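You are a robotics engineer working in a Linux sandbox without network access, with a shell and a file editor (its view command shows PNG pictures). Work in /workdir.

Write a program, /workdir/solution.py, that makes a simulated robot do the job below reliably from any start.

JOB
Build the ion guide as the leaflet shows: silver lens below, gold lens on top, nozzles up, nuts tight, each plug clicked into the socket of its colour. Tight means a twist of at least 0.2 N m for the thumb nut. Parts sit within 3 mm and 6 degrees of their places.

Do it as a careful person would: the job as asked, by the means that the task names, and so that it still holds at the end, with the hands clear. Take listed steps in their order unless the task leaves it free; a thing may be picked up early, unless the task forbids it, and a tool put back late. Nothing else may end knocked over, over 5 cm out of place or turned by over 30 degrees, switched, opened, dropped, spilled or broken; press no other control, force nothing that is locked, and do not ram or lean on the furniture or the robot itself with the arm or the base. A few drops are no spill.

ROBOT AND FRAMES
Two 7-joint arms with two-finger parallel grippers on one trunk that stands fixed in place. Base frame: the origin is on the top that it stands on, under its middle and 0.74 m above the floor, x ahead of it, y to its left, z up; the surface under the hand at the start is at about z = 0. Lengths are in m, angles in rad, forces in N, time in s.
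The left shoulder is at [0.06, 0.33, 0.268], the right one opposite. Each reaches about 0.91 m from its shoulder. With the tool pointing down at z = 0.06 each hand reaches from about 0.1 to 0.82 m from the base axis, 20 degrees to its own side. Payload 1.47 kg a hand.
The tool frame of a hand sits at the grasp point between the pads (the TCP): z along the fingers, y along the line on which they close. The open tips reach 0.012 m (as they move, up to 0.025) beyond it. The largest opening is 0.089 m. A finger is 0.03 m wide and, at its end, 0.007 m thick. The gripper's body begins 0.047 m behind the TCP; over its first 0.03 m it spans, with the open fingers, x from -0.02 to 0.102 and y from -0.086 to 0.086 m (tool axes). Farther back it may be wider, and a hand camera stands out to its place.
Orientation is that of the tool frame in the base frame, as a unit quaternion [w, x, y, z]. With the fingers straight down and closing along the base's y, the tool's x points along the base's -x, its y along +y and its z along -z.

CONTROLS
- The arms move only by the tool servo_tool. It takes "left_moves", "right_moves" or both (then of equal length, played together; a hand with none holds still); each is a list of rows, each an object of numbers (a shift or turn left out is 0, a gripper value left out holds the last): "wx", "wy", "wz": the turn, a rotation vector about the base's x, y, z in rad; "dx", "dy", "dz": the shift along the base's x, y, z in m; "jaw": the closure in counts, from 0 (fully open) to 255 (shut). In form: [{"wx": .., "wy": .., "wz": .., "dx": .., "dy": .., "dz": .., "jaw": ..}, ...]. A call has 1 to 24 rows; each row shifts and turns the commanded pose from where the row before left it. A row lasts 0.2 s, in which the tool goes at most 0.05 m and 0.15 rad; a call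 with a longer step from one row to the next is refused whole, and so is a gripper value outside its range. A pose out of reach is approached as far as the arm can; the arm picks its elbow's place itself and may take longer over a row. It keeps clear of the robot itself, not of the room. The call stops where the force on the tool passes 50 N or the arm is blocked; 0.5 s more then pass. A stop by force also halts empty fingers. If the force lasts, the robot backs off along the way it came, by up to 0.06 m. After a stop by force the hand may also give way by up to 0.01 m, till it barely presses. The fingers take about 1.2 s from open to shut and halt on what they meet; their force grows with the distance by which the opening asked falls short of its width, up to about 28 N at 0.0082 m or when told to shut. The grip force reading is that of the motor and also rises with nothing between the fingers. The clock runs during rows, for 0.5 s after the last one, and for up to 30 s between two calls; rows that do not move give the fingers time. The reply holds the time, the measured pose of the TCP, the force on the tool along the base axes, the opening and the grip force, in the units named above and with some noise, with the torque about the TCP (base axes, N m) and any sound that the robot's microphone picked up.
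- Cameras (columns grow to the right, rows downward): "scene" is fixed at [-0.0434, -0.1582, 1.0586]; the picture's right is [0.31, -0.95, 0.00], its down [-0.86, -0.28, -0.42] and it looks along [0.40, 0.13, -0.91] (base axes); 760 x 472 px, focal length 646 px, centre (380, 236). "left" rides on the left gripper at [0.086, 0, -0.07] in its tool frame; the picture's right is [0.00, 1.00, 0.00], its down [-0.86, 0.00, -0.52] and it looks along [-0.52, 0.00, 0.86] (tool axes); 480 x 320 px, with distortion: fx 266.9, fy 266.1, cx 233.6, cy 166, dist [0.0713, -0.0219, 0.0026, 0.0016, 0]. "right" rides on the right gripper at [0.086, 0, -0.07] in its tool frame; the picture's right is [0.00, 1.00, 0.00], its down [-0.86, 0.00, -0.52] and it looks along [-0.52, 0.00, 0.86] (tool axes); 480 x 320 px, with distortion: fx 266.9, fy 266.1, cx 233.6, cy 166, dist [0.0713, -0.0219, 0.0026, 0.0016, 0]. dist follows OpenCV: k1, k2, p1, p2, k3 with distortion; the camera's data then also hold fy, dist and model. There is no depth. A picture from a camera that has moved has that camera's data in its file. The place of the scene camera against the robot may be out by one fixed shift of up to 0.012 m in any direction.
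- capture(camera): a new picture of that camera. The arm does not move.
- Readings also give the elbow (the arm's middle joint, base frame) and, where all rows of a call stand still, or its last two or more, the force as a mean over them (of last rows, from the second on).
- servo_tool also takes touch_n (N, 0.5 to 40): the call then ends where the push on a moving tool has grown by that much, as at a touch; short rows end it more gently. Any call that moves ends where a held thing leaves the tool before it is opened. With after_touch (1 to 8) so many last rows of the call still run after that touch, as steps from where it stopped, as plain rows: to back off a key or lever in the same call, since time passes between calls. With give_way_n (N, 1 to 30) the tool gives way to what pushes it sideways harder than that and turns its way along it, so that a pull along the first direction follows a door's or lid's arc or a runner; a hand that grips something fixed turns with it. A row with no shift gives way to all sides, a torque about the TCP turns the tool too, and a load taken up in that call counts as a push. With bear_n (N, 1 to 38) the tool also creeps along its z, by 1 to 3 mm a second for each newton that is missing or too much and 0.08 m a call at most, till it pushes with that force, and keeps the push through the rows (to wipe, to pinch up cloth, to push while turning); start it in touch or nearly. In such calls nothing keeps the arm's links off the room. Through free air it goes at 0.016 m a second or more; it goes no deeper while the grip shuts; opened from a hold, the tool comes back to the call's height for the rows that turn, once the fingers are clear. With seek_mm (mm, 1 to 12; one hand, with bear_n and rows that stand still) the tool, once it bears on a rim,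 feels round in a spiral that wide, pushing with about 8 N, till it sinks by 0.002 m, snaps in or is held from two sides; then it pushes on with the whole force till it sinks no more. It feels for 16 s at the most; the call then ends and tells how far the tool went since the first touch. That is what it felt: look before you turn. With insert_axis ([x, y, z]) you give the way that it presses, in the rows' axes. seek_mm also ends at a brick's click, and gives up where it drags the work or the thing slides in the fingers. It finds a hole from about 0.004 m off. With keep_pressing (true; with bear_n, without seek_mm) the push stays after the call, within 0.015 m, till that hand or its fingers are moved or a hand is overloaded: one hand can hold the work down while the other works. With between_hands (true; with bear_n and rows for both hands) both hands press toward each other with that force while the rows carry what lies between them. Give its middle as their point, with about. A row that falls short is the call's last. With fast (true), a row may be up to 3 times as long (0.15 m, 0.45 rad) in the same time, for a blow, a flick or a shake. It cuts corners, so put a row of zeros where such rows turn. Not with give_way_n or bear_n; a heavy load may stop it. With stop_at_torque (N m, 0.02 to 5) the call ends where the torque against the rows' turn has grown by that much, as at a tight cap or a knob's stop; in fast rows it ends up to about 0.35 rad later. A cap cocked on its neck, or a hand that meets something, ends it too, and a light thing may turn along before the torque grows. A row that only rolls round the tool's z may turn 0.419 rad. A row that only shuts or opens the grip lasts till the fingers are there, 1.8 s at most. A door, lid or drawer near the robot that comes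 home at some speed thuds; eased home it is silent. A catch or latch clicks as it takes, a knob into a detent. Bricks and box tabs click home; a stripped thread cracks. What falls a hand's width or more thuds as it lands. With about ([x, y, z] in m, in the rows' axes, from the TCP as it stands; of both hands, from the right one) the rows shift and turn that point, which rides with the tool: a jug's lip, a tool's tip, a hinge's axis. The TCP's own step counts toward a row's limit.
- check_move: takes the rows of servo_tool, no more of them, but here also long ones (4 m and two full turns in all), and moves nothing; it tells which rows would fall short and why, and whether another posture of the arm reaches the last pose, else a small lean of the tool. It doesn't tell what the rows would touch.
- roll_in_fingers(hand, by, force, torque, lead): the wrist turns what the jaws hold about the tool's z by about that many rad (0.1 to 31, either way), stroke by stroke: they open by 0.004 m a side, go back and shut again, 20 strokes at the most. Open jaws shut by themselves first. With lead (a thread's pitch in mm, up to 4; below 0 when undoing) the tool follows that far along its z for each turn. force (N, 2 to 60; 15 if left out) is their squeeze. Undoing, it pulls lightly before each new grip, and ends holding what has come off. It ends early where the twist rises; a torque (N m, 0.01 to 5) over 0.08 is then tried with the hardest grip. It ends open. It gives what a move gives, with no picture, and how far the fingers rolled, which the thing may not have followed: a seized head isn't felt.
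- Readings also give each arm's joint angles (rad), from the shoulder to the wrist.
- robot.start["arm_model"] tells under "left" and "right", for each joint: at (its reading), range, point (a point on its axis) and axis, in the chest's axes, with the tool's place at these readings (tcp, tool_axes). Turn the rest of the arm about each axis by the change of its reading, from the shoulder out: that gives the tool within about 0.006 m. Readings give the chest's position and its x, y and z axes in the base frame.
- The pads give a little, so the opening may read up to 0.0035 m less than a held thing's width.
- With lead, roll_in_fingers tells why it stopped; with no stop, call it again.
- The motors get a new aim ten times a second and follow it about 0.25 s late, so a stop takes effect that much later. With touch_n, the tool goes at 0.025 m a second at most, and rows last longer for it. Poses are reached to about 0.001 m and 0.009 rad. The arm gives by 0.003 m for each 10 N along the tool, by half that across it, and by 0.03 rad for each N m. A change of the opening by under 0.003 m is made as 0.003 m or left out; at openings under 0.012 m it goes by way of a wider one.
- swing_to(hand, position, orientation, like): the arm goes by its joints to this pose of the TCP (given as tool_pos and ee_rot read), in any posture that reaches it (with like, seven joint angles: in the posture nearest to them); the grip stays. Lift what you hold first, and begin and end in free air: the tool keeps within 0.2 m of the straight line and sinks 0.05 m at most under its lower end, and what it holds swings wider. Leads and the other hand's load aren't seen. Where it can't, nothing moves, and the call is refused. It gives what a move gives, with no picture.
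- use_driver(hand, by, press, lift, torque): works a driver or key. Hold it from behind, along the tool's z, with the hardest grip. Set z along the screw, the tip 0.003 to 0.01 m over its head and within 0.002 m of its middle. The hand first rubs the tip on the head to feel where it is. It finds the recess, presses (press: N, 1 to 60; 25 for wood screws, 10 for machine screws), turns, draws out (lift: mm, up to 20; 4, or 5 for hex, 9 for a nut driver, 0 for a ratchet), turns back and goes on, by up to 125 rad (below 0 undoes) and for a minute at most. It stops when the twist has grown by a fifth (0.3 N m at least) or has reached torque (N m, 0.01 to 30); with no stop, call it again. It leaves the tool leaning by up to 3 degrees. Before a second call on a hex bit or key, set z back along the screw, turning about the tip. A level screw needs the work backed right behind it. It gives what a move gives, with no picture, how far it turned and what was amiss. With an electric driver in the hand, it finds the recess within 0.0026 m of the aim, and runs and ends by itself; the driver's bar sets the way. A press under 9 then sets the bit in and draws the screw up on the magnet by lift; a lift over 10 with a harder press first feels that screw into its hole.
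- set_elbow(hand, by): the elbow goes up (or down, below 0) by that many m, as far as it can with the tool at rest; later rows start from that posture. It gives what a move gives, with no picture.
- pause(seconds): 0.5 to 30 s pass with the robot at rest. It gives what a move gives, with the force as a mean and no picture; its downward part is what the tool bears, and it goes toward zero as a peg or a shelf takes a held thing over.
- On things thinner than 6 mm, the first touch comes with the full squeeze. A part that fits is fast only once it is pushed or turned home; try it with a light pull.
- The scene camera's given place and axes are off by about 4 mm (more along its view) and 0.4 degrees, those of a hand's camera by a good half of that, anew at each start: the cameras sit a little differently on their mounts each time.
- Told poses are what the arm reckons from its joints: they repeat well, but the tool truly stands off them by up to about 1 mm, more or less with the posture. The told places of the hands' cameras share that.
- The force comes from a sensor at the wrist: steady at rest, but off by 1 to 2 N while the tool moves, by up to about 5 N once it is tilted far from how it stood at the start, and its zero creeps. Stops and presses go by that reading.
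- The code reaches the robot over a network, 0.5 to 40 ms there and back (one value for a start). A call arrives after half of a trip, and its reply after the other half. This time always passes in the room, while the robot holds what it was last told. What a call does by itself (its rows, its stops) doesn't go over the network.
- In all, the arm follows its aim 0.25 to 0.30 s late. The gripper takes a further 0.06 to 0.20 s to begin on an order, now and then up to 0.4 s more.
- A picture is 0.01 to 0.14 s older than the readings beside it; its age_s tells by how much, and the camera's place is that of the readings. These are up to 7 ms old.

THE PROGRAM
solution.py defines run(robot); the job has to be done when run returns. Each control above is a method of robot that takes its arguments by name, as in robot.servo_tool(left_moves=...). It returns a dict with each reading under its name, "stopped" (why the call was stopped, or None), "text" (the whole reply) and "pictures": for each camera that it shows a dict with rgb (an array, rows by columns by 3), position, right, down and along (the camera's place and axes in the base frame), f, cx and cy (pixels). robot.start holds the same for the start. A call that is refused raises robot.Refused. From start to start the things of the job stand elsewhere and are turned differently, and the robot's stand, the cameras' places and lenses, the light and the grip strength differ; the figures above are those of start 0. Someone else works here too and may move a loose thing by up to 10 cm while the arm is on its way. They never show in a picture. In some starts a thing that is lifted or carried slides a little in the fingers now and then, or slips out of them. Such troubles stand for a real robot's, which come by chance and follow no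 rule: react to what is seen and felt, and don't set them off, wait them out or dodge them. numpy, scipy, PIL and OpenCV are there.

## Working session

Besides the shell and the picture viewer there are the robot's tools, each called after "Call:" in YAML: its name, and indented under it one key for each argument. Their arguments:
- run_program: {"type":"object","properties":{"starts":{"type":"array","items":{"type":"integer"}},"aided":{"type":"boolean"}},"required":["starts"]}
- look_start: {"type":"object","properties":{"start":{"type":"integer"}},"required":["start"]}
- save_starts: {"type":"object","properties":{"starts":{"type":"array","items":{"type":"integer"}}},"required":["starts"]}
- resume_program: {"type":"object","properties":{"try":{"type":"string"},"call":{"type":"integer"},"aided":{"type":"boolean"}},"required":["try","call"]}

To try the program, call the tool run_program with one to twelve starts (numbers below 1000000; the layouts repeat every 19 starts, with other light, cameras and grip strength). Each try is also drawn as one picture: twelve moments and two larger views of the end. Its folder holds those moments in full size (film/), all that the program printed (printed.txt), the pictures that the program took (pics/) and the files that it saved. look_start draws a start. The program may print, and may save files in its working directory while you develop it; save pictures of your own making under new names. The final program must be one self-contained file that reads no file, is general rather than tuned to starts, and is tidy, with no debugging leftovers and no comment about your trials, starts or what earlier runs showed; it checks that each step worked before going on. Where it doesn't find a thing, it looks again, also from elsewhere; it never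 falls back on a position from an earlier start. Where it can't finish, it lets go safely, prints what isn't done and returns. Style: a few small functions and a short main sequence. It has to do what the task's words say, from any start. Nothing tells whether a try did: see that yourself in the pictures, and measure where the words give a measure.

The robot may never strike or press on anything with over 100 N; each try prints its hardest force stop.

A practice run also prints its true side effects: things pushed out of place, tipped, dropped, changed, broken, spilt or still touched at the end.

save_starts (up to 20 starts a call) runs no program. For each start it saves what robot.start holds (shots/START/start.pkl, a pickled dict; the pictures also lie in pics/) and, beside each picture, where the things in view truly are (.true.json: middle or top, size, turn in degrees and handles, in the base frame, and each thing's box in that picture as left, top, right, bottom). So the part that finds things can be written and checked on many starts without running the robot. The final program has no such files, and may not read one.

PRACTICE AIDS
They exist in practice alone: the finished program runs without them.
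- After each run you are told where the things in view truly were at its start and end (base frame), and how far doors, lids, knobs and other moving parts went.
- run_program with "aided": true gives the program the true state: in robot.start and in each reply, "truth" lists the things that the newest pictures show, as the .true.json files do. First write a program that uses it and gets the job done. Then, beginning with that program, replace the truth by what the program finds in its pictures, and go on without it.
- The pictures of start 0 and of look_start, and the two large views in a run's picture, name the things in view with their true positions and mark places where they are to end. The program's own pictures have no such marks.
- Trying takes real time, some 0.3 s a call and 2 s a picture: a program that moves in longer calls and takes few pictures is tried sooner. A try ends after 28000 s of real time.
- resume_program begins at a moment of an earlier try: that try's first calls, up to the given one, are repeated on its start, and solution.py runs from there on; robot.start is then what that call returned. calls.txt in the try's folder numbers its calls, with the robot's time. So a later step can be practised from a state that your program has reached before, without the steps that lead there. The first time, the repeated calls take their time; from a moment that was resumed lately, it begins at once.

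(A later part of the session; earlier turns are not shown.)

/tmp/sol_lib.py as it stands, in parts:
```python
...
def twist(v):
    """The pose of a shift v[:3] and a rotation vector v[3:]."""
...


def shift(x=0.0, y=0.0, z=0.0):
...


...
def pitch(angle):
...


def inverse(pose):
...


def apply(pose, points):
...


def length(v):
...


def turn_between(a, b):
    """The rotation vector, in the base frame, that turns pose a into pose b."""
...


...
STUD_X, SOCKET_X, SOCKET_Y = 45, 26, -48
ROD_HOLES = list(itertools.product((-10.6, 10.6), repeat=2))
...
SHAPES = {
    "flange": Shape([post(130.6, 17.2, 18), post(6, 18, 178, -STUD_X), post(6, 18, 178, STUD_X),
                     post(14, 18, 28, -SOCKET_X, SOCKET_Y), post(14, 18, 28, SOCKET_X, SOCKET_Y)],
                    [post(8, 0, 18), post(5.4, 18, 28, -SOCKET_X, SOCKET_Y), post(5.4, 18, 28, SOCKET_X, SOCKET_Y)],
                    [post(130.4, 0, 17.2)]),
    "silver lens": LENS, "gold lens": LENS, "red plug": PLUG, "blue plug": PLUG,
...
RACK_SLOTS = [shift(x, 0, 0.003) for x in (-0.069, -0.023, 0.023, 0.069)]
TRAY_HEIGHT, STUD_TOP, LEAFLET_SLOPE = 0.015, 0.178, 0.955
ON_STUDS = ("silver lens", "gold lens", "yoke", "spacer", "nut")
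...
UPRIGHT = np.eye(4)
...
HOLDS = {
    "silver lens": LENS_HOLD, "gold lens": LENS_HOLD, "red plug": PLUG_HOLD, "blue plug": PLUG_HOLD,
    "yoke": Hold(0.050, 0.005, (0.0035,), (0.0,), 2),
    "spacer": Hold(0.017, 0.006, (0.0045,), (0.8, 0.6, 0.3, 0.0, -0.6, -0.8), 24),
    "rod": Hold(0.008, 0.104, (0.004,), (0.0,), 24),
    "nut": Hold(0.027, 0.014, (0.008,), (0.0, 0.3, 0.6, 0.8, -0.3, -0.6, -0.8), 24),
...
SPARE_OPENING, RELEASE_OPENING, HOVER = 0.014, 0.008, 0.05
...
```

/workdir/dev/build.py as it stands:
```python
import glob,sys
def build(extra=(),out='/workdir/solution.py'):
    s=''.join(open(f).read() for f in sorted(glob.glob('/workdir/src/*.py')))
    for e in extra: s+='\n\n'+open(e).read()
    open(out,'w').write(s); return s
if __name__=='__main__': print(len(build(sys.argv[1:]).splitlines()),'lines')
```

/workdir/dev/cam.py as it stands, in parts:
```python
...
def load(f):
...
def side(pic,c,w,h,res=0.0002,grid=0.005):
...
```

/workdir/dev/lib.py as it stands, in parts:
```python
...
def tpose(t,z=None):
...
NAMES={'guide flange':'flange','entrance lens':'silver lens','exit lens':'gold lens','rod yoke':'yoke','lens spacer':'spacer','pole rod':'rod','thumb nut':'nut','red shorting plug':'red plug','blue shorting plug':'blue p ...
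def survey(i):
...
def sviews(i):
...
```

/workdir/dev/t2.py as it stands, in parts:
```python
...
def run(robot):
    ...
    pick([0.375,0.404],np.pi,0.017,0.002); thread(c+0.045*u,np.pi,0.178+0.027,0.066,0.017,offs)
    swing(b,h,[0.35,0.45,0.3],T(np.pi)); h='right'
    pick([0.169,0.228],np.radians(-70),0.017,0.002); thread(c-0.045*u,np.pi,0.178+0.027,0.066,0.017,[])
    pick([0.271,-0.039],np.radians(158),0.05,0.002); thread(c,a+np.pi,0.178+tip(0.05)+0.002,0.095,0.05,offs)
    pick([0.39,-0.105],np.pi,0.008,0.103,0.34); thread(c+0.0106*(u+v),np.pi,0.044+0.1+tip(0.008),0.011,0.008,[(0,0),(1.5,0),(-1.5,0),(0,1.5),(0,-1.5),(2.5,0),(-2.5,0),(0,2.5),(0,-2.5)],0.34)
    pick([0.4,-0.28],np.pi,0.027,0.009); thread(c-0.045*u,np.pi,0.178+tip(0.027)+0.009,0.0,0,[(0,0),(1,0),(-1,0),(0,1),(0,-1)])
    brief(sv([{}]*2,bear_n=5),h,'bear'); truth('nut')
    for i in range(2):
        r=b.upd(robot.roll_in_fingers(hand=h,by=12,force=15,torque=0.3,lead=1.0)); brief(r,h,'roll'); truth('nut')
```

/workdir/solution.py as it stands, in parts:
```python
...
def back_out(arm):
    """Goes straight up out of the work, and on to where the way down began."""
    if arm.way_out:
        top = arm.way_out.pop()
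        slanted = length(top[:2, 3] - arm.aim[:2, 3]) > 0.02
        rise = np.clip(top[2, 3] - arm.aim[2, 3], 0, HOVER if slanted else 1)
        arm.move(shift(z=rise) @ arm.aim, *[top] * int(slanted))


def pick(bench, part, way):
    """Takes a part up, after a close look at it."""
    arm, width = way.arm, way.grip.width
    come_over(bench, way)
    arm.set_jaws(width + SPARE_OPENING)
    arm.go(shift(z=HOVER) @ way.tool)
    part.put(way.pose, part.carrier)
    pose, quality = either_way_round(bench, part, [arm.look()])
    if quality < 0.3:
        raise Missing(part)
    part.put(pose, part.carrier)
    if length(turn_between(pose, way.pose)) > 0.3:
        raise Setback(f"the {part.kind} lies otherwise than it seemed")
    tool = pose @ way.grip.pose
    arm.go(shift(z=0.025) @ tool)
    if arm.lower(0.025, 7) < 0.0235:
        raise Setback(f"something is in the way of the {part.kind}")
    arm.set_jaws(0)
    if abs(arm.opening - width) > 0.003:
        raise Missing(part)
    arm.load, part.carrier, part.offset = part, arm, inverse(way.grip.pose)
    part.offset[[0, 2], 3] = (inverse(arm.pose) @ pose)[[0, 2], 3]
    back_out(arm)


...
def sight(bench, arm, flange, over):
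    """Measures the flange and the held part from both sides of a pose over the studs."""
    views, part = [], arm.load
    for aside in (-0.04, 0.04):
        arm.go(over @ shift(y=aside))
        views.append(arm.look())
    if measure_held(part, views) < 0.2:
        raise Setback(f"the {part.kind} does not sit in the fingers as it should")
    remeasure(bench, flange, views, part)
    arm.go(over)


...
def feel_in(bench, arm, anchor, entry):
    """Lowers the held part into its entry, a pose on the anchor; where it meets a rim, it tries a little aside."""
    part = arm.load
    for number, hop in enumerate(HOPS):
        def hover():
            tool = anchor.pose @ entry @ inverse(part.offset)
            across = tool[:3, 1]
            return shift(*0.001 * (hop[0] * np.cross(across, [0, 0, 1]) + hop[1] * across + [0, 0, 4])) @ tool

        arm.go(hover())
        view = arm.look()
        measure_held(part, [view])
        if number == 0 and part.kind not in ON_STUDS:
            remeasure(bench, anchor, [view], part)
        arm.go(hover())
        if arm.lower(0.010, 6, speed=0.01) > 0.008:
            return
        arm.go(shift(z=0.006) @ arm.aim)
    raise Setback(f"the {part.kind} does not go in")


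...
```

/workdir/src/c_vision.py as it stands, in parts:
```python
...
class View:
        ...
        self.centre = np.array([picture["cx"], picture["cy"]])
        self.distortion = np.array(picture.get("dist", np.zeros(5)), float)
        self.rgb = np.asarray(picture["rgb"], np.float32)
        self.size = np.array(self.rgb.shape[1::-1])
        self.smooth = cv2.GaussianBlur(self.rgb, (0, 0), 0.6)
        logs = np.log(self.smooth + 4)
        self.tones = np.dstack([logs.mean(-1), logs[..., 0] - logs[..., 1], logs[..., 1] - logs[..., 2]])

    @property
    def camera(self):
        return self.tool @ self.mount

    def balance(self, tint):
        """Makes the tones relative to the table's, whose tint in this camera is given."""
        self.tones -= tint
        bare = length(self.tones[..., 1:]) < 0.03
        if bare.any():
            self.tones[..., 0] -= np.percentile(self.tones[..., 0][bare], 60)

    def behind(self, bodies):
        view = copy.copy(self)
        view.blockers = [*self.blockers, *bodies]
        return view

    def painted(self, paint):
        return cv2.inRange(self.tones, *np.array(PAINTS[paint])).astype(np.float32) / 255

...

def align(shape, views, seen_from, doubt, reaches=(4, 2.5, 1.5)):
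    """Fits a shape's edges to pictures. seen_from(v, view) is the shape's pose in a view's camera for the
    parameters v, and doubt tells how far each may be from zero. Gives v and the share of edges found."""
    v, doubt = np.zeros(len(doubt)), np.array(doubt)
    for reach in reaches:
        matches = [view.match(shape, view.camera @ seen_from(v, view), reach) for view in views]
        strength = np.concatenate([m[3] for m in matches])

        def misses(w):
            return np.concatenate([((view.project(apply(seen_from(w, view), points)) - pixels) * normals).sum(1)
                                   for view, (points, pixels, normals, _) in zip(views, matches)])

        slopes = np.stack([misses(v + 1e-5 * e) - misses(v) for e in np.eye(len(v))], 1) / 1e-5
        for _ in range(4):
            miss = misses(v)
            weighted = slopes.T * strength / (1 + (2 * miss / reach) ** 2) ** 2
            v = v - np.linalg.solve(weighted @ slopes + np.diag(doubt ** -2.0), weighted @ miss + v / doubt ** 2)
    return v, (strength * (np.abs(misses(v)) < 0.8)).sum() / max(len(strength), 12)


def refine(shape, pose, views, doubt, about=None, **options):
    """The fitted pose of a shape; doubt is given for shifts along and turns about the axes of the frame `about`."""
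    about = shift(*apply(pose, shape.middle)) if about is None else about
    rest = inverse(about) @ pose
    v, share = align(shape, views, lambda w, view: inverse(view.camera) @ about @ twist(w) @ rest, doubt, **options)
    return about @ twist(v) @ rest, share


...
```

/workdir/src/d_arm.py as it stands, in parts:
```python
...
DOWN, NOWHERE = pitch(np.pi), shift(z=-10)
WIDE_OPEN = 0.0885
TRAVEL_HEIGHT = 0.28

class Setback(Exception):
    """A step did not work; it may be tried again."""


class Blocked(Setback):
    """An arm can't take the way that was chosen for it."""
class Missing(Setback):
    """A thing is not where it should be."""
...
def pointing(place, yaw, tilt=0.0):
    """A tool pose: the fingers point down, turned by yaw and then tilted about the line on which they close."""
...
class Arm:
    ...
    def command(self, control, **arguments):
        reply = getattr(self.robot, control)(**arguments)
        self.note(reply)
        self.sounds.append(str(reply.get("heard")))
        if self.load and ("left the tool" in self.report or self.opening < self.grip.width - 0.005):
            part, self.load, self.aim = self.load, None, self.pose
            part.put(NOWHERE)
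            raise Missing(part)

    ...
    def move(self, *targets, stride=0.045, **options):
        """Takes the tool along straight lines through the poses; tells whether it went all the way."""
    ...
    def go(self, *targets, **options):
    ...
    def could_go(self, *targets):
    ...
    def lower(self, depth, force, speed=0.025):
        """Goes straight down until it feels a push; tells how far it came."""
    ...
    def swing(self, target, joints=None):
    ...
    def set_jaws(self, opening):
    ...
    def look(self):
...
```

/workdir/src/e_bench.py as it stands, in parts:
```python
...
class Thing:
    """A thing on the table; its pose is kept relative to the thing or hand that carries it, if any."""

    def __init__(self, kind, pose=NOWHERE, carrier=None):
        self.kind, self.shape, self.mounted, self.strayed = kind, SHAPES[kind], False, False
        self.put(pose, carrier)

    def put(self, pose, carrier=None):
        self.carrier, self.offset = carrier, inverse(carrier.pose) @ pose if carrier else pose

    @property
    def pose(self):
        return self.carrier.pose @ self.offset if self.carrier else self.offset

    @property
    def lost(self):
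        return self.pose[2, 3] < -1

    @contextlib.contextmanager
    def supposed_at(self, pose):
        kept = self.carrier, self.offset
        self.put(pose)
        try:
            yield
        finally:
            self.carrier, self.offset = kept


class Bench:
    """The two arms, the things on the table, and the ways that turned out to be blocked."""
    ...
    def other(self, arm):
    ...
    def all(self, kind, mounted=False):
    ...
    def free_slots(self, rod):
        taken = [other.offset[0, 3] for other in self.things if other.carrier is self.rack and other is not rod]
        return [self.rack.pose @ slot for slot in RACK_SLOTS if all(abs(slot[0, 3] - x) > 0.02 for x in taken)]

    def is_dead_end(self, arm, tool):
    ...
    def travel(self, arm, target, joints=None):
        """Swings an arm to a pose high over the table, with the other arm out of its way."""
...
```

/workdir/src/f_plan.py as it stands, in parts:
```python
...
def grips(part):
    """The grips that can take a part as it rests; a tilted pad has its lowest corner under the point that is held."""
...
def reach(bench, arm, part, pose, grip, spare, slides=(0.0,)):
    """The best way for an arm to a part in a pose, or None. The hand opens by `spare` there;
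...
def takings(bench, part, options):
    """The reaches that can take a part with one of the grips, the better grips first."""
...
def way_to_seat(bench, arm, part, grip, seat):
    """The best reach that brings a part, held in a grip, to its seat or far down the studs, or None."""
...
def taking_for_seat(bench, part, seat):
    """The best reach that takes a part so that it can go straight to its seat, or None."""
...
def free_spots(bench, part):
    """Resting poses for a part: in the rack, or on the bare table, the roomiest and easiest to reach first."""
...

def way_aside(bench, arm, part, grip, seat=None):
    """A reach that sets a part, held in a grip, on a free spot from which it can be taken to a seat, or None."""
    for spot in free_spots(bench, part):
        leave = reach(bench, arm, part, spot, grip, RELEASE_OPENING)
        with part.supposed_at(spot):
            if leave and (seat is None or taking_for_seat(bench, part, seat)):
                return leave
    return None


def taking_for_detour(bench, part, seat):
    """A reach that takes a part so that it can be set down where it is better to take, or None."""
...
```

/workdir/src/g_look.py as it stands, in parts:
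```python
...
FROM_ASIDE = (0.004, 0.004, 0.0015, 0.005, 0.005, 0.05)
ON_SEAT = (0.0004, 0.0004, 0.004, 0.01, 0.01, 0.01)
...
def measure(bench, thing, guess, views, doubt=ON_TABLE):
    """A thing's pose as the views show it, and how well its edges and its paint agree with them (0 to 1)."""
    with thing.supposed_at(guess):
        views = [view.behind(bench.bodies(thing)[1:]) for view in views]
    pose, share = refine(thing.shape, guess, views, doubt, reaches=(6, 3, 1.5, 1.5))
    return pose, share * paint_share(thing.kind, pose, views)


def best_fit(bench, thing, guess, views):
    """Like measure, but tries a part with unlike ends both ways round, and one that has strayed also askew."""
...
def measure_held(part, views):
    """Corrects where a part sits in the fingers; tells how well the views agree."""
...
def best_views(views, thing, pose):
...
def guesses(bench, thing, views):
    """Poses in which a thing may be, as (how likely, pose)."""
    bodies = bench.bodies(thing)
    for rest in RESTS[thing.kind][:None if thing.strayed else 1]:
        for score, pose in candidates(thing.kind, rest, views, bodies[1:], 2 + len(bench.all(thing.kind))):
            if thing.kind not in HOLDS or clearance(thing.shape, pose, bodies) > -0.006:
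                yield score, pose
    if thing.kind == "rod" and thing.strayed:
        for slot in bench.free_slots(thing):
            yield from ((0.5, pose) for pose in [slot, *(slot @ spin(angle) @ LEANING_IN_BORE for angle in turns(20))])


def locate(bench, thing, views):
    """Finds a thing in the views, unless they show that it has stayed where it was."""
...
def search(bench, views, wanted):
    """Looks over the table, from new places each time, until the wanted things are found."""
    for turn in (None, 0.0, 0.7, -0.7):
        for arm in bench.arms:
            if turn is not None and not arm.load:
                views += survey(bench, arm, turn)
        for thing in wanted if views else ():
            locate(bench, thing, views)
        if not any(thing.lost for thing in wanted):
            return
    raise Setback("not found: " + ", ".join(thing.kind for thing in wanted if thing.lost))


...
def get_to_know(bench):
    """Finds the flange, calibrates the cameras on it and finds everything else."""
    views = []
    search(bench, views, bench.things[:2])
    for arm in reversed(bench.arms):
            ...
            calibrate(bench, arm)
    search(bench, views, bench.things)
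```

```bash
cd /workdir && python - <<'E'
def sub(path, a, b, count=1):
    s=open(path).read(); assert a in s, (path,a); open(path,'w').write(s.replace(a,b,count))
sub('src/c_vision.py','''def refine(shape, pose, views, doubt, about=None, **options):
    """The fitted pose of a shape; doubt is given for shifts along and turns about the axes of the frame `about`."""
    about = shift(*apply(pose, shape.middle)) if about is None else about
    rest = inverse(about) @ pose
    v, share = align(shape, views, lambda w, view: inverse(view.camera) @ about @ twist(w) @ rest, doubt, **options)
    return about @ twist(v) @ rest, share
''','''def refine(shape, pose, views, doubt):
    """The fitted pose of a shape; doubt is given for shifts along and turns about the base's axes."""
    about = shift(*apply(pose, shape.middle))
    rest = inverse(about) @ pose
    v, share = align(shape, views, lambda w, view: inverse(view.camera) @ about @ twist(w) @ rest, doubt)
    return about @ twist(v) @ rest, share
''')
sub('src/c_vision.py','reaches=(4, 2.5, 1.5)','reaches=(6, 3, 1.5, 1.5)')
sub('src/g_look.py',', doubt, reaches=(6, 3, 1.5, 1.5))',', doubt)')
sub('src/d_arm.py','''class Setback(Exception):''','''class Failure(Exception):
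    """The job can't be finished."""


class Setback(Exception):''')
sub('src/g_look.py','raise Setback("not found: "','raise Failure("not found: "')
sub('src/d_arm.py','''            part.put(NOWHERE)
''','''            part.lose()
''')
sub('src/e_bench.py','''        self.kind, self.shape, self.mounted, self.strayed = kind, SHAPES[kind], False, False
''','''        self.kind, self.shape, self.mounted, self.last_seen = kind, SHAPES[kind], False, None
''')
sub('src/e_bench.py','''    @contextlib.contextmanager
''','''    @property
    def strayed(self):
        return self.last_seen is not None

    def lose(self):
        if not self.lost:
            self.last_seen = self.pose
            self.put(NOWHERE)

    @contextlib.contextmanager
''')
sub('src/e_bench.py','''        taken = [other.offset[0, 3] for other in self.things if other.carrier is self.rack and other is not rod]
        return [self.rack.pose @ slot for slot in RACK_SLOTS if all(abs(slot[0, 3] - x) > 0.02 for x in taken)]
''','''        feet = [other.pose[:3, 3] for other in self.all("rod") if other is not rod]
        slots = [self.rack.pose @ slot for slot in RACK_SLOTS]
        return [slot for slot in slots if all(length(slot[:3, 3] - foot) > 0.02 for foot in feet)]
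''')
sub('src/g_look.py','''    if thing.kind == "rod" and thing.strayed:
''','''    if thing.strayed and thing.last_seen[2, 3] < STUD_TOP:
        on_studs = thing.kind in ON_STUDS and length((thing.last_seen - bench.flange.pose)[:2, 3]) < 0.05
        for rise in np.arange(0, STUD_TOP - thing.last_seen[2, 3], 0.006 if on_studs else 1):
            yield 0.5, shift(z=rise) @ thing.last_seen
    if thing.strayed and thing.kind == "rod":
''')
E
cat > src/h_skills.py <<'E'


# ---------------------------------------------------------------- handling

# Where to try an entry (mm): first along the camera's line of sight, which it judges least well, then across it.
HOPS = [(0, 0), (1, 0), (-1, 0), (0, 0.8), (0, -0.8), (2, 0), (-2, 0), (1.2, 1.2), (-1.2, -1.2), (1.2, -1.2), (-1.2, 1.2)]
PIN_LENGTH, BORE_LENGTH = 0.009, 0.012


def come_over(bench, way):
    arm, hover = way.arm, shift(z=HOVER) @ way.tool
    bench.last_way = way
    bench.travel(arm, way.top, way.joints)
    if not arm.could_go(hover, way.tool, hover, way.top):
        raise Blocked(f"the {arm.side} arm can't get down there")
    arm.way_out = way.top


def back_out(arm):
    """Goes straight up out of the work, and on to where the way down began."""
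    top = arm.way_out
    if top is not None:
        slanted = length(top[:2, 3] - arm.aim[:2, 3]) > 0.02
        rise = np.clip(top[2, 3] - arm.aim[2, 3], 0, HOVER if slanted else 1)
        arm.move(shift(z=rise) @ arm.aim, *[top] * int(slanted))
        arm.way_out = None


def reach_round(bench, part, way):
    """Puts the open fingers round a part, after a close look at it."""
    arm = way.arm
    come_over(bench, way)
    arm.set_jaws(way.grip.width + SPARE_OPENING)
    arm.go(shift(z=HOVER) @ way.tool)
    pose, quality = best_fit(bench, part, way.pose, [arm.look()])
    if quality < 0.3:
        raise Missing(part)
    part.put(pose, part.carrier)
    if length(turn_between(pose, way.pose)) > 0.3:
        raise Setback(f"the {part.kind} lies otherwise than it seemed")
    arm.go(shift(z=0.025) @ pose @ way.grip.pose)
    if arm.lower(0.025, 7) < 0.023:
        raise Setback(f"something is in the way of the {part.kind}")


def pick(bench, part, way):
    arm = way.arm
    reach_round(bench, part, way)
    arm.set_jaws(0)
    if abs(arm.opening - way.grip.width) > 0.003:
        raise Missing(part)
    held = inverse(way.grip.pose)
    held[[0, 2], 3] = (inverse(arm.pose) @ part.pose)[[0, 2], 3]
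    arm.load, arm.grip, part.carrier, part.offset = part, way.grip, arm, held
    back_out(arm)


def release(arm, pose, carrier=None):
    """Lets go of the held part, which then has a given pose, and backs out."""
    part, arm.load = arm.load, None
    part.put(pose, carrier)
    arm.set_jaws(arm.opening + RELEASE_OPENING)
    back_out(arm)


def set_down(bench, way):
    """Sets the held part on the table or into the rack."""
    arm, in_rack = way.arm, way.arm.load.kind == "rod" and way.pose[2, 2] > 0.9
    come_over(bench, way)
    arm.go(shift(z=HOVER) @ way.tool)
    if in_rack:
        feel_in(bench, arm, bench.rack, shift(z=BORE_LENGTH) @ inverse(bench.rack.pose) @ way.pose)
    arm.lower(arm.aim[2, 3] - way.tool[2, 3] + 0.002, 6)
    release(arm, way.pose)


def remeasure(bench, thing, views, held=None):
    views = [view.behind([(held.shape, view.tool @ held.offset)] if held else []) for view in views]
    pose, quality = measure(bench, thing, thing.pose, views, FROM_ASIDE)
    if quality < 0.3:
        raise Missing(thing)
    thing.put(pose, thing.carrier)


def sight(bench, arm, over):
    """Measures the flange and the held part from both sides of a pose over the studs."""
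    views, part = [], arm.load
    for aside in (-0.04, 0.04):
        arm.go(over @ shift(y=aside))
        views.append(arm.look())
    if measure_held(part, views) < 0.2:
        raise Setback(f"the {part.kind} does not sit in the fingers as it should")
    remeasure(bench, bench.flange, views, part)
    arm.go(over)


def aside(tool, hop):
    across = tool[:3, 1]
    return shift(*0.001 * (hop[0] * np.cross(across, [0, 0, 1]) + hop[1] * across)) @ tool


def feel_in(bench, arm, anchor, entry):
    """Lowers the held part into its entry, a pose on the anchor; where it meets a rim, it tries a little aside."""
    part = arm.load
    for hop in HOPS:
        def hover():
            return aside(shift(z=0.004) @ anchor.pose @ entry @ inverse(part.offset), hop)

        arm.go(hover())
        view = arm.look()
        measure_held(part, [view])
        if hop == HOPS[0] and part.kind not in ON_STUDS:
            remeasure(bench, anchor, [view], part)
        arm.go(hover())
        if arm.lower(0.010, 6, speed=0.01) > 0.008:
            return
        arm.go(shift(z=0.006) @ arm.aim)
    raise Setback(f"the {part.kind} does not go in")


def lead_down(arm, bottom):
    """Leads the held part down its studs or its hole until the tool is at a height; eases it past what it meets."""
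    line = arm.aim
    for hop in HOPS[:5]:
        if hop != HOPS[0]:
            arm.go(aside(shift(z=arm.aim[2, 3] + 0.003 - line[2, 3]) @ line, hop))
        arm.lower(arm.aim[2, 3] - bottom + 0.002, 10)
        if arm.pose[2, 3] < bottom + 0.003:
            return
    raise Setback(f"the {arm.load.kind} does not go down")


def click_in(arm, bottom):
    arm.sounds.clear()
    for force in (28, 38):
        arm.lower(arm.aim[2, 3] - bottom + 0.014, force, speed=0.01)
        if any("snap" in sound or "click" in sound for sound in arm.sounds):
            return
    raise Setback(f"the {arm.load.kind} does not click in")


def inspect(bench, arm, part):
    """Looks at a part that was just mounted, slantwise from above."""
    across = arm.aim[:3, 1]
    arm.move(pointing([*part.pose[:2, 3], TRAVEL_HEIGHT], np.arctan2(-across[0], across[1])) @ shift(0.06))
    views = [arm.look()]
    remeasure(bench, bench.flange, views)
    pose, quality = measure(bench, part, part.pose, views, ON_SEAT)
    if quality < 0.2 or abs(pose[2, 3] - part.pose[2, 3]) > 0.004:
        raise Missing(part)


def mount(bench, way, anchor):
    """Brings the held part to its seat, as far down as the hand has room, and lets go."""
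    arm, part = way.arm, way.arm.load
    seat, height = inverse(anchor.pose) @ way.pose, way.pose[2, 3]
    seated = way.pose @ way.grip.pose
    come_over(bench, way)
    sight(bench, arm, shift(z=STUD_TOP + 0.015 - height) @ seated)
    feel_in(bench, arm, anchor, shift(z=STUD_TOP - height if part.kind in ON_STUDS else PIN_LENGTH) @ seat)
    bottom = (anchor.pose @ seat @ inverse(part.offset) + way.tool - seated)[2, 3]
    (click_in if "plug" in part.kind else lead_down)(arm, bottom)
    release(arm, anchor.pose @ seat, anchor)
    inspect(bench, arm, part)


def tighten(bench, nut):
    """Screws a nut down until its twist has risen."""
    way = min(takings(bench, nut, [next(grips(nut))]), key=lambda way: way.cost, default=None)
    if not way:
        raise Setback("a nut can't be reached")
    reach_round(bench, nut, way)
    for _ in range(5):
        way.arm.command("roll_in_fingers", hand=way.arm.side, by=20, lead=1.0, torque=0.35)
        if "twist" in way.arm.report:
            break
    way.arm.aim = way.arm.pose
    nut.put(shift(z=-0.008) @ nut.pose, nut.carrier)
    back_out(way.arm)
    inspect(bench, way.arm, nut)
    return True
E
cat > src/i_main.py <<'E'


# ---------------------------------------------------------------- the job

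def at(x, y, z):
    return shift(x / 1000, y / 1000, z / 1000)


# The leaflet's steps: a part, the thing that takes it, and its seat on that thing (mm).
STEPS = [
    ("red plug", "flange", at(-SOCKET_X, SOCKET_Y, 19)), ("blue plug", "flange", at(SOCKET_X, SOCKET_Y, 19)),
    ("silver lens", "flange", at(0, 0, 18)),
    *(("spacer", "flange", at(x, 0, 22)) for x in (-STUD_X, STUD_X)),
    ("yoke", "flange", at(0, 0, 34)),
    *(("rod", "yoke", at(x, y, 1)) for x, y in ROD_HOLES),
    ("yoke", "flange", at(0, 0, 134)),
    *(("spacer", "flange", at(x, 0, 144)) for x in (-STUD_X, STUD_X)),
    ("gold lens", "flange", at(0, 0, 156)),
    *(("nut", "flange", at(x, 0, 168)) for x in (-STUD_X, STUD_X)),
]
ATTEMPTS = 16


def fetch(bench, kind, seat):
    """Picks up a part of a kind, if possible so that it can go straight to its seat; gives the arm that holds it."""
    parts = sorted(bench.all(kind), key=lambda part: not part.strayed)
    for plan, part in itertools.product((taking_for_seat, taking_for_detour), parts):
        way = plan(bench, part, seat)
        if way:
            pick(bench, part, way)
            return way.arm
    bench.dead_ends.clear()
    raise Setback(f"no {kind} can be reached")


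def install(bench, kind, anchor_kind, seat):
    """Moves a part of a kind to its seat, or to where it is better to take; tells whether the seat is filled."""
    anchor = bench.all(anchor_kind, mounted=anchor_kind != "flange")[0]
    goal = anchor.pose @ seat
    for part in bench.all(kind):
        if length((part.pose - goal)[:3, 3]) < 0.003:
            part.put(part.pose, anchor)
            part.mounted = True
            return True
    arm = next((arm for arm in bench.arms if arm.load), None) or fetch(bench, kind, goal)
    holding = bench, arm, arm.load, arm.grip
    if way := way_to_seat(*holding, goal):
        mount(bench, way, anchor)
    elif way := way_aside(*holding, goal) or way_aside(*holding):
        set_down(bench, way)
    else:
        raise Failure(f"there is no place for the {kind}")
    return False


def recover(bench, setback):
    """Gets the hands clear, notes what not to try again, and looks for what has gone astray."""
    missing = isinstance(setback, Missing)
    if bench.last_way and not (missing and setback.thing.lost):
        bench.dead_ends.append(bench.last_way)
    if missing:
        setback.thing.lose()
    for arm in bench.arms:
        if arm.load and not missing and not isinstance(setback, Blocked):
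            arm.grip = arm.grip._replace(fits_seat=False)
        elif not arm.load and arm.way_out is not None:
            arm.set_jaws(min(arm.opening + RELEASE_OPENING, WIDE_OPEN))
        back_out(arm)
    loose = [thing for thing in bench.things if not thing.mounted and thing.carrier not in bench.arms]
    if any(thing.strayed and thing.lost for thing in loose):
        search(bench, [], loose)


def persist(bench, task, *arguments):
    """Works at a task until it tells that it is done."""
    setback = None
    bench.dead_ends.clear()
    for _ in range(ATTEMPTS):
        try:
            if setback:
                recover(bench, setback)
            if task(bench, *arguments):
                return
            setback = None
        except Setback as error:
            setback = error
    raise Failure(str(setback or "too many attempts"))


def leave_off(bench):
    """Sets down what is still held and takes the hands clear."""
    for arm in bench.arms:
        with contextlib.suppress(Setback):
            back_out(arm)
            if arm.load and (way := way_aside(bench, arm, arm.load, arm.grip)):
                set_down(bench, way)
        arm.swing(arm.parking)


def run(robot):
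    bench = Bench(robot)
    for arm in bench.arms:
        arm.move(shift(z=0.34 - arm.aim[2, 3]) @ arm.aim)
    try:
        persist(bench, get_to_know)
        for step in STEPS:
            persist(bench, install, *step)
        for nut in bench.all("nut", mounted=True):
            persist(bench, tighten, nut)
    except Failure as failure:
        loose = [thing.kind for thing in bench.things if thing.kind in HOLDS and not thing.mounted]
        print(f"Not finished: {failure}. Not mounted: {', '.join(loose) or 'nothing'}. The nuts are not both tight.")
    leave_off(bench)
E
python - <<'E'
def sub(path, a, b, count=1):
    s=open(path).read(); assert a in s, (path,a); open(path,'w').write(s.replace(a,b,count))
sub('/workdir/src/g_look.py','''    search(bench, views, bench.things)
''','''    search(bench, views, bench.things)
    return True
''')
E
cat dev/evalplan.py dev/evalsurvey.py dev/allplan.sh
```

```text
exec(open('/workdir/dev/lib.py').read())
class R: pass
def seats():
    L=[('red plug',shift(-.026,-.048,.019)),('blue plug',shift(.026,-.048,.019)),('silver lens',shift(z=.018))]
    L+=[('spacer',shift(x,0,.022)) for x in(-.045,.045)]+[('yoke',shift(z=.034))]+[('rod',shift(x/1000,y/1000,.035)) for x,y in ROD_HOLES]
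    L+=[('yoke',shift(z=.134))]+[('spacer',shift(x,0,.144)) for x in(-.045,.045)]+[('gold lens',shift(z=.156))]+[('nut',shift(x,0,.168)) for x in(-.045,.045)]
    return L
def truth_bench(i):
    r=R(); r.start=pickle.load(open(f'/workdir/shots/{i}/start.pkl','rb')); b=Bench(r); seen=set()
    for t in survey(i)[1]:
        k=NAMES[t['name']]; p=tpose(t)
        if 'plug' in k: p=p
        if k=='leaflet': p=shift(t['centre'][0]-.0965,t['centre'][1],0)@pitch(-LEAFLET_SLOPE)
        if any(x.kind==k and length(x.pose[:3,3]-p[:3,3])<.01 for x in b.things): continue
        b.things.append(Thing(k,p))
    return b
def tl(r): return np.arctan2(r.tool[2,0],-r.tool[2,2])
if __name__=='__main__':
  for i in map(int,sys.argv[1:]):
    b=truth_bench(i); F=b.all('flange')[0]; out=[]; t0=time.time()
    for kind,s in seats():
        seat=F.pose@s; P=b.all(kind)
        if not P: out.append(kind+' NOT IN TRUTH'); continue
        p=P[0]; txt=kind[:3]+':'
        w=way_to_seat(b,p,seat)
        if not w:
            w=way_round(b,p,seat)
            if w: txt+='via(%s%.1f c%.1f g%.1f)'%(w[0].arm.side[0],tl(w[0]),w[0].cost,w[0].grip.cost); p.put(w[1].pose); w=way_to_seat(b,p,seat)
        if w: txt+='%s%.1f c%.1f+%.1f s%d'%(w[0].arm.side[0],tl(w[0]),w[0].cost,w[1].cost,1000*(w[1].tool-w[1].pose@w[1].grip.pose)[2,3]+.5)
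        else: txt+='FAIL at %s'%np.round(p.pose[:2,3],3)
        p.put(seat,F); p.mounted=True; out.append(txt)
    print(i,'%.0fs'%(time.time()-t0),' | '.join(out),flush=True)
exec(open('/workdir/dev/lib.py').read())
cv2.setNumThreads(1)
N={'leaflet':1,'flange':1,'gold lens':1,'yoke':2,'silver lens':1,'tray':1,'rack':1,'stand':1,'nut':2,'spacer':4,'red plug':1,'blue plug':1}
for i in map(int,sys.argv[1:]):
    V,truth=sviews(i); t0=time.time(); out=[]; bodies=[]
    for kind,n in N.items():
        reg=np.array([[.36,-.6],[.64,.6]]) if kind=='leaflet' else TABLE_TOP
        C=candidates(kind,V,reg,[b for k,b in bodies if not(kind=='tray' and 'lens' in k)])
        T=[np.array(t['centre'][:2])-([.0965,0] if kind=='leaflet' else 0) for t in truth if NAMES[t['name']]==kind]
        def err(p): return min([length(apply(p,SHAPES[kind].middle*(kind!='leaflet'))[:2]-t) for t in T],default=-.001)*1000
        out.append('%s %s|%d'%(kind[:3],','.join('%d%s'%(100*s,'(!%d)'%err(p) if err(p)>7 else '') for s,p in C[:n]),100*C[n][0]))
        bodies+=[(kind,(SHAPES[kind],p)) for s,p in C[:n]]
    print(i,'%.0fs'%(time.time()-t0),' '.join(out),flush=True)
export OMP_NUM_THREADS=1 OPENBLAS_NUM_THREADS=1; (python dev/evalplan.py 0 1 2 3 4 5 6 7 8 9 > /tmp/p1.txt &  python dev/evalplan.py 10 11 12 13 14 15 16 17 18 > /tmp/p2.txt; wait); cat /tmp/p1.txt /tmp/p2.txt | python -c "
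import sys,re
for l in sys.stdin:
    P=l.strip().split(' | '); h=P[0].split()[:2]; P[0]=' '.join(P[0].split()[2:])
    print(*h,*[p for p in P if 'FAIL' in p or 'via' in p or 'NOT' in p or max(map(float,re.findall(r'[c+](\d+\.\d)',p)))>2.4],sep=' | ')
"
```

```bash
cd /workdir && python - <<'E'
def sub(path, a, b, count=1):
    s=open(path).read(); assert a in s, (path,a); open(path,'w').write(s.replace(a,b,count))
sub('src/i_main.py','''    if missing:
        setback.thing.lose()
''','''    if missing:
        (bench.flange if setback.thing.mounted else setback.thing).lose()
''')
sub('src/h_skills.py','''    reach_round(bench, nut, way)
    for _ in range(5):
        way.arm.command("roll_in_fingers", hand=way.arm.side, by=20, lead=1.0, torque=0.35)
        if "twist" in way.arm.report:
            break
    way.arm.aim = way.arm.pose
    nut.put(shift(z=-0.008) @ nut.pose, nut.carrier)
    back_out(way.arm)
    inspect(bench, way.arm, nut)
    return True
''','''    arm = way.arm
    reach_round(bench, nut, way)
    for _ in range(5):
        arm.command("roll_in_fingers", hand=arm.side, by=20, lead=1.0, torque=0.35)
        nut.put(shift(z=arm.pose[2, 3] - arm.aim[2, 3]) @ nut.pose, nut.carrier)
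        arm.aim = arm.pose
        if "twist" in arm.report:
            break
    back_out(arm)
    inspect(bench, arm, nut)
    return True
''')
E
cat > dev/evalplan.py <<'E'
exec(open('/workdir/dev/lib.py').read())
class R: pass
def blank_bench(i):
    r=R(); r.start=pickle.load(open(f'/workdir/shots/{i}/start.pkl','rb')); return Bench(r)
def truth_bench(i):
    b=blank_bench(i)
    for t in survey(i)[1]:
        k=NAMES[t['name']]; p=tpose(t)
        if k=='leaflet': p=shift(t['centre'][0]-.0965,t['centre'][1],0)@pitch(-LEAFLET_SLOPE)
        if k=='rod' or any(x.kind==k and length(x.pose[:3,3]-p[:3,3])<.01 for x in b.things): continue
        [x for x in b.all(k) if x.lost][0].put(p)
    return b
def tl(r): return np.arctan2(r.tool[2,0],-r.tool[2,2])
def plan_step(b,kind,seat):
    txt=kind[:3]+':'
    for _ in range(4):
        P=[p for p in b.all(kind) if not p.lost]
        if not P: return txt+'NOT IN TRUTH'
        p=P[0]; w=taking_for_seat(b,p,seat)
        if w:
            l=way_to_seat(b,w.arm,p,w.grip,seat)
            p.put(seat,b.flange); p.mounted=True
            return txt+'%s%.1f c%.1f+%.1f g%.1f s%d'%(w.arm.side[0],tl(w),w.cost,l.cost,w.grip.cost,1000*(l.tool-l.pose@l.grip.pose)[2,3]+.5)
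        w=taking_for_detour(b,p,seat)
        if not w: break
        l=way_aside(b,w.arm,p,w.grip,seat) or way_aside(b,w.arm,p,w.grip)
        txt+='via(%s%.1f c%.1f g%.1f to %s z%.1f)'%(w.arm.side[0],tl(w),w.cost,w.grip.cost,np.round(l.pose[:2,3],2),l.pose[2,2]); p.put(l.pose)
    txt+='FAIL at %s'%np.round(p.pose[:2,3],3); p.put(seat,b.flange); p.mounted=True
    return txt
if __name__=='__main__':
  for i in map(int,sys.argv[1:]):
    b=truth_bench(i); t0=time.time()
    out=[plan_step(b,kind,b.flange.pose@(shift(z=.034) if a=='yoke' else UPRIGHT)@s) for kind,a,s in STEPS]
    print(i,'%.0fs'%(time.time()-t0),' | '.join(out),flush=True)
E
cat > dev/evalsurvey.py <<'E'
__name__='x'; exec(open('/workdir/dev/evalplan.py').read())
cv2.setNumThreads(1)
for i in map(int,sys.argv[1:]):
    V,truth=sviews(i); t0=time.time(); b=blank_bench(i); out=[]
    for th in b.things:
        locate(b,th,V); k=th.kind
        T=[np.array(t['centre'][:2])-([.0965,0] if k=='leaflet' else 0) for t in truth if NAMES[t['name']]==k]
        e=min([length(apply(th.pose,th.shape.middle*(k!='leaflet'))[:2]-t) for t in T],default=-.001)*1000
        q=0 if th.lost else best_fit(b,th,th.pose,best_views(V,th,th.pose))[1]
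        if th.lost or e>5 or q<.25: out.append('%s %s e%d q%.2f'%(k,'LOST' if th.lost else '',e,q))
    print(i,'%.0fs'%(time.time()-t0),' | '.join(out),flush=True)
E
export OMP_NUM_THREADS=1 OPENBLAS_NUM_THREADS=1; timeout 560 bash dev/allplan.sh 2>&1 | cut -c1-330
```

```text
0 | 22s | red:via(r-0.3 c1.2 g1.3 to [0.26 0.16] z0.0)r1.0 c0.9+1.3 g0.0 s0 | blu:via(l-0.0 c1.3 g1.0 to [0.26 0.16] z0.0)r1.0 c0.9+1.3 g0.0 s0
1 | 32s | red:l1.0 c3.1+1.2 g0.0 s0 | yok:via(l-0.3 c2.2 g1.3 to [0.26 0.18] z1.0)r-0.0 c1.0+1.0 g0.0 s0
2 | 38s | red:via(r-0.3 c0.8 g1.3 to [0.17 0.02] z0.0)l0.8 c3.3+1.5 g0.3 s0 | yok:via(l0.3 c2.5 g1.3 to [0.44 0.48] z1.0)l-0.0 c1.1+1.9 g0.0 s48
3 | 21s | yok:l-0.0 c3.8+1.0 g0.0 s0
4 | 30s | red:via(r-0.3 c0.9 g1.3 to [0.24 0. ] z0.0)r0.8 c3.1+1.4 g0.3 s0 | blu:via(r-0.0 c0.9 g1.0 to [0.24 0.  ] z0.0)r0.8 c3.1+1.5 g0.3 s0 | yok:via(r-0.6 c2.0 g2.6 to [ 0.14 -0.1 ] z1.0)l-0.0 c1.0+1.2 g0.0 s0 | nut:r-0.6 c2.5+0.7 g0.9 s0
5 | 34s | red:via(r-0.3 c1.7 g1.3 to [0.34 0. ] z0.0)r1.0 c1.3+1.4 g0.0 s0 | blu:via(r-0.3 c0.8 g1.3 to [0.34 0.  ] z0.0)r1.0 c1.3+1.4 g0.0 s0 | yok:r-0.0 c2.6+1.0 g0.0 s0 | spa:l-0.6 c2.7+1.8 g2.1 s0
6 | 26s | red:via(r-0.6 c2.1 g1.6 to [0.39 0.06] z0.0)r1.0 c1.9+1.4 g0.0 s0
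7 | 20s | red:via(r-0.3 c0.9 g1.3 to [0.41 0.02] z0.0)l1.0 c1.0+1.2 g0.0 s0 | rod:NOT IN TRUTH | rod:NOT IN TRUTH | rod:NOT IN TRUTH | rod:NOT IN TRUTH | spa:l0.6 c2.8+1.7 g0.3 s0
8 | 21s | blu:l0.8 c2.8+1.6 g0.3 s0 | yok:via(l-0.3 c2.3 g2.3 to [0.16 0.1 ] z1.0)r-0.0 c1.0+1.1 g0.0 s0
9 | 17s | blu:via(r-0.0 c1.1 g1.0 to [ 0.26 -0.12] z0.0)l0.8 c0.8+1.7 g0.3 s0 | rod:NOT IN TRUTH | rod:NOT IN TRUTH | rod:NOT IN TRUTH | rod:NOT IN TRUTH | yok:via(r-0.6 c0.9 g1.6 to [ 0.28 -0.18] z1.0)l-0.0 c1.0+0.7 g0.0 s0
10 | 25s | blu:via(r-0.0 c1.5 g1.0 to [ 0.15 -0.04] z0.0)r0.8 c1.9+1.5 g0.3 s0 | yok:via(l1.0 c3.1 g3.0 to [0.32 0.28] z1.0)l-0.0 c1.3+1.8 g0.0 s48
11 | 26s | red:via(r-0.0 c0.9 g1.0 to [ 0.36 -0.06] z0.0)l1.0 c1.3+1.2 g0.0 s0 | yok:via(l-0.6 c0.9 g1.6 to [ 0.38 -0.08] z1.0)l-0.0 c0.9+1.9 g0.0 s48 | rod:NOT IN TRUTH | rod:NOT IN TRUTH | rod:NOT IN TRUTH | rod:NOT IN TRUTH | yok:via(r-0.3 c1.0 g1.3 to [ 0.38 -0.08] z1.0)l-0.0 c0.9+0.7 g0.0 s0 | nut:l-0.0 c2.8+0.7 g0.0 s0
12 | 27s | red:via(r-0.0 c1.6 g1.0 to [ 0.44 -0.02] z0.0)l1.0 c1.5+1.2 g0.0 s0
13 | 18s | rod:NOT IN TRUTH | rod:NOT IN TRUTH | rod:NOT IN TRUTH | rod:NOT IN TRUTH | spa:r0.8 c3.8+1.8 g0.0 s0
14 | 25s | red:via(r0.6 c1.4 g2.6 to [ 0.17 -0.04] z0.0)l0.8 c2.0+1.8 g0.3 s0 | sil:l-0.0 c2.5+2.1 g0.0 s72 | spa:l-0.6 c2.6+1.6 g2.1 s40 | spa:l0.8 c3.9+1.7 g0.0 s0
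15 | 28s | red:via(r-0.6 c1.0 g2.6 to [0.21 0.14] z0.0)r1.0 c1.5+1.2 g0.0 s0 | blu:via(r-0.6 c1.4 g1.6 to [0.23 0.14] z0.0)l1.0 c2.1+1.3 g0.0 s0
16 | 21s | red:r1.0 c4.3+1.1 g0.0 s0 | rod:NOT IN TRUTH | rod:NOT IN TRUTH | rod:NOT IN TRUTH | rod:NOT IN TRUTH | spa:l-0.6 c3.9+1.8 g2.1 s0
17 | 29s | red:via(r-0.3 c1.8 g2.3 to [ 0.28 -0.04] z0.0)r0.8 c1.8+1.7 g0.3 s0 | spa:r0.8 c2.5+2.0 g0.0 s40
18 | 22s | red:via(r-0.6 c0.7 g1.6 to [0.17 0.08] z0.0)r0.8 c1.4+1.5 g0.3 s0 | yok:l-0.0 c3.0+1.9 g0.0 s48 | rod:NOT IN TRUTH | rod:NOT IN TRUTH | rod:NOT IN TRUTH | rod:NOT IN TRUTH | yok:via(r-0.3 c0.9 g1.3 to [0.22 0.02] z1.0)r-0.0 c1.2+0.7 g0.0 s0
```

```bash
cd /workdir && python - <<'E'
def sub(path, a, b, count=1):
    s=open(path).read(); assert a in s, (path,a); open(path,'w').write(s.replace(a,b,count))
s=open('src/f_plan.py').read()
a=s.index('def way_aside'); 
s=s[:a]+'''def ways_aside(bench, arm, part, grip, seat):
    """The reaches that set a part, held in a grip, on a free spot; with a seat, only spots that lead on to it."""
    for spot in free_spots(bench, part):
        leave = reach(bench, arm, part, spot, grip, RELEASE_OPENING)
        with part.supposed_at(spot):
            onward = leave if seat is None or not leave else taking_for_seat(bench, part, seat)
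        if onward:
            yield leave._replace(cost=leave.cost + onward.cost + onward.grip.cost)


def cheapest(ways, among=8):
    return min(itertools.islice(ways, among), key=lambda way: way.cost, default=None)


def taking_for_detour(bench, part, seat):
    """A reach that takes a part so that it can be set down where it is better to take, or None."""
    takes = sorted(itertools.islice(takings(bench, part, grips(part)), 12), key=lambda take: take.cost + take.grip.cost)
    for goal, take in itertools.product((seat, None), takes):
        if any(ways_aside(bench, take.arm, part, take.grip, goal)):
            return take._replace(grip=take.grip._replace(fits_seat=False))
    return None
'''
open('src/f_plan.py','w').write(s)
sub('src/i_main.py','way_aside(*holding, goal) or way_aside(*holding)','cheapest(ways_aside(*holding, goal)) or cheapest(ways_aside(*holding, None))')
sub('src/i_main.py','way_aside(bench, arm, arm.load, arm.grip)','cheapest(ways_aside(bench, arm, arm.load, arm.grip, None))')
sub('src/h_skills.py','min(takings(bench, nut, [next(grips(nut))]), key=lambda way: way.cost, default=None)','cheapest(takings(bench, nut, [next(grips(nut))]))')
sub('dev/evalplan.py','way_aside(b,w.arm,p,w.grip,seat) or way_aside(b,w.arm,p,w.grip)','cheapest(ways_aside(b,w.arm,p,w.grip,seat)) or cheapest(ways_aside(b,w.arm,p,w.grip,None))')
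E
export OMP_NUM_THREADS=1 OPENBLAS_NUM_THREADS=1; (timeout 550 python dev/evalsurvey.py 0 1 2 3 4 5 6 7 8 9 > /tmp/s1.txt 2>&1 & timeout 550 python dev/evalsurvey.py 10 11 12 13 14 15 16 17 18 > /tmp/s2.txt 2>&1; wait); cat /tmp/s1.txt /tmp/s2.txt | cut -c1-250
```

```text
0 19s nut  e5 q0.65 | nut  e5 q0.68 | red plug  e5 q0.69
1 19s rod  e5 q0.47
2 15s 
3 16s leaflet  e5 q0.44
4 18s 
5 15s nut  e5 q0.55 | nut  e5 q0.56
6 18s 
7 21s leaflet  e6 q0.55
8 21s 
9 19s 
10 17s leaflet  e6 q0.39
11 19s silver lens  e469 q0.64
12 18s leaflet  e7 q0.31 | tray  e5 q0.30 | rack  e5 q0.38 | red plug  e6 q0.53 | rod  e5 q0.46 | rod  e5 q0.45 | rod  e5 q0.49 | rod  e5 q0.43
13 18s 
14 14s leaflet  e7 q0.35
15 16s 
16 19s 
17 20s 
18 21s 
```

```bash
cd /workdir && cat > /tmp/a.py <<'E'
__name__='x'; exec(open('/workdir/dev/evalplan.py').read())
cv2.setNumThreads(1)
for i in map(int,sys.argv[1:]):
    V,truth=sviews(i); b=blank_bench(i); out=[]
    for th in b.things[:7]:
        k=th.kind
        if k in('silver lens','yoke'):
            o=[]
            for s,p in guesses(b,th,V):
                p,q=best_fit(b,th,p,best_views(V,th,p)); t=min(truth,key=lambda t:length(p[:2,3]-t['centre'][:2]))
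                o.append('%s %.2f/%.2f'%(NAMES[t['name']][:3] if length(p[:2,3]-t['centre'][:2])<.01 else '-',s,q))
            out.append(k[:3]+': '+' '.join(o[:3]))
        locate(b,th,V)
    print(i,' | '.join(out[:2]),flush=True)
E
export OMP_NUM_THREADS=1 OPENBLAS_NUM_THREADS=1; (python /tmp/a.py 0 1 2 3 4 5 6 7 8 9 > /tmp/s1.txt 2>&1 & python /tmp/a.py 10 11 12 13 14 15 16 17 18 > /tmp/s2.txt 2>&1; wait); cat /tmp/s1.txt /tmp/s2.txt | cut -c1-250
```

```text
0 sil: sil 0.54/0.53 yok 0.34/0.42 yok 0.34/0.45 | yok: yok 0.53/0.63 yok 0.44/0.69 - 0.13/0.17
1 sil: sil 0.57/0.79 yok 0.31/0.44 yok 0.30/0.49 | yok: yok 0.65/0.85 yok 0.49/0.51 - 0.13/0.17
2 sil: sil 0.52/0.56 yok 0.34/0.45 yok 0.31/0.45 | yok: yok 0.63/0.88 yok 0.55/0.66 - 0.13/0.10
3 sil: sil 0.58/0.64 yok 0.54/0.46 yok 0.37/0.34 | yok: yok 0.79/0.71 yok 0.71/0.76 - 0.15/0.16
4 sil: sil 0.59/0.86 yok 0.41/0.59 yok 0.28/0.31 | yok: yok 0.81/0.87 yok 0.68/0.77 - 0.15/0.22
5 sil: sil 0.61/0.69 yok 0.44/0.48 yok 0.36/0.44 | yok: yok 0.68/0.76 yok 0.65/0.61 - 0.14/0.16
6 sil: sil 0.62/0.78 yok 0.46/0.46 yok 0.40/0.53 | yok: yok 0.56/0.78 yok 0.55/0.61 - 0.12/0.11
7 sil: sil 0.53/0.83 yok 0.40/0.51 yok 0.32/0.35 | yok: yok 0.69/0.47 yok 0.67/0.87 - 0.13/0.13
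8 sil: sil 0.54/0.50 yok 0.42/0.46 yok 0.42/0.52 | yok: yok 0.59/0.51 yok 0.48/0.56 - 0.12/0.16
9 sil: sil 0.67/0.52 yok 0.46/0.42 yok 0.34/0.35 | yok: yok 0.73/0.60 yok 0.60/0.74 - 0.13/0.13
10 sil: sil 0.55/0.84 yok 0.40/0.48 yok 0.37/0.41 | yok: yok 0.80/0.83 yok 0.80/0.93 - 0.14/0.17
11 sil: sil 0.52/0.48 yok 0.40/0.62 yok 0.39/0.48 | yok: yok 0.61/0.68 sil 0.23/0.21 - 0.15/0.26
12 sil: sil 0.44/0.77 yok 0.31/0.47 yok 0.28/0.18 | yok: yok 0.53/0.65 yok 0.32/0.58 - 0.10/0.11
13 sil: sil 0.56/0.89 yok 0.47/0.51 yok 0.35/0.44 | yok: yok 0.80/0.92 yok 0.75/0.72 - 0.15/0.17
14 sil: sil 0.51/0.69 yok 0.42/0.45 yok 0.31/0.28 | yok: yok 0.52/0.55 yok 0.48/0.51 - 0.11/0.13
15 sil: sil 0.61/0.74 yok 0.35/0.56 yok 0.31/0.50 | yok: yok 0.74/0.64 yok 0.71/0.76 - 0.13/0.15
16 sil: sil 0.53/0.52 yok 0.47/0.54 yok 0.36/0.36 | yok: yok 0.68/0.80 yok 0.38/0.48 - 0.13/0.16
17 sil: sil 0.59/0.49 yok 0.39/0.48 yok 0.34/0.32 | yok: yok 0.65/0.65 yok 0.62/0.69 - 0.11/0.17
18 sil: sil 0.62/0.57 yok 0.39/0.36 yok 0.32/0.41 | yok: yok 0.60/0.59 yok 0.49/0.51 - 0.12/0.15
```

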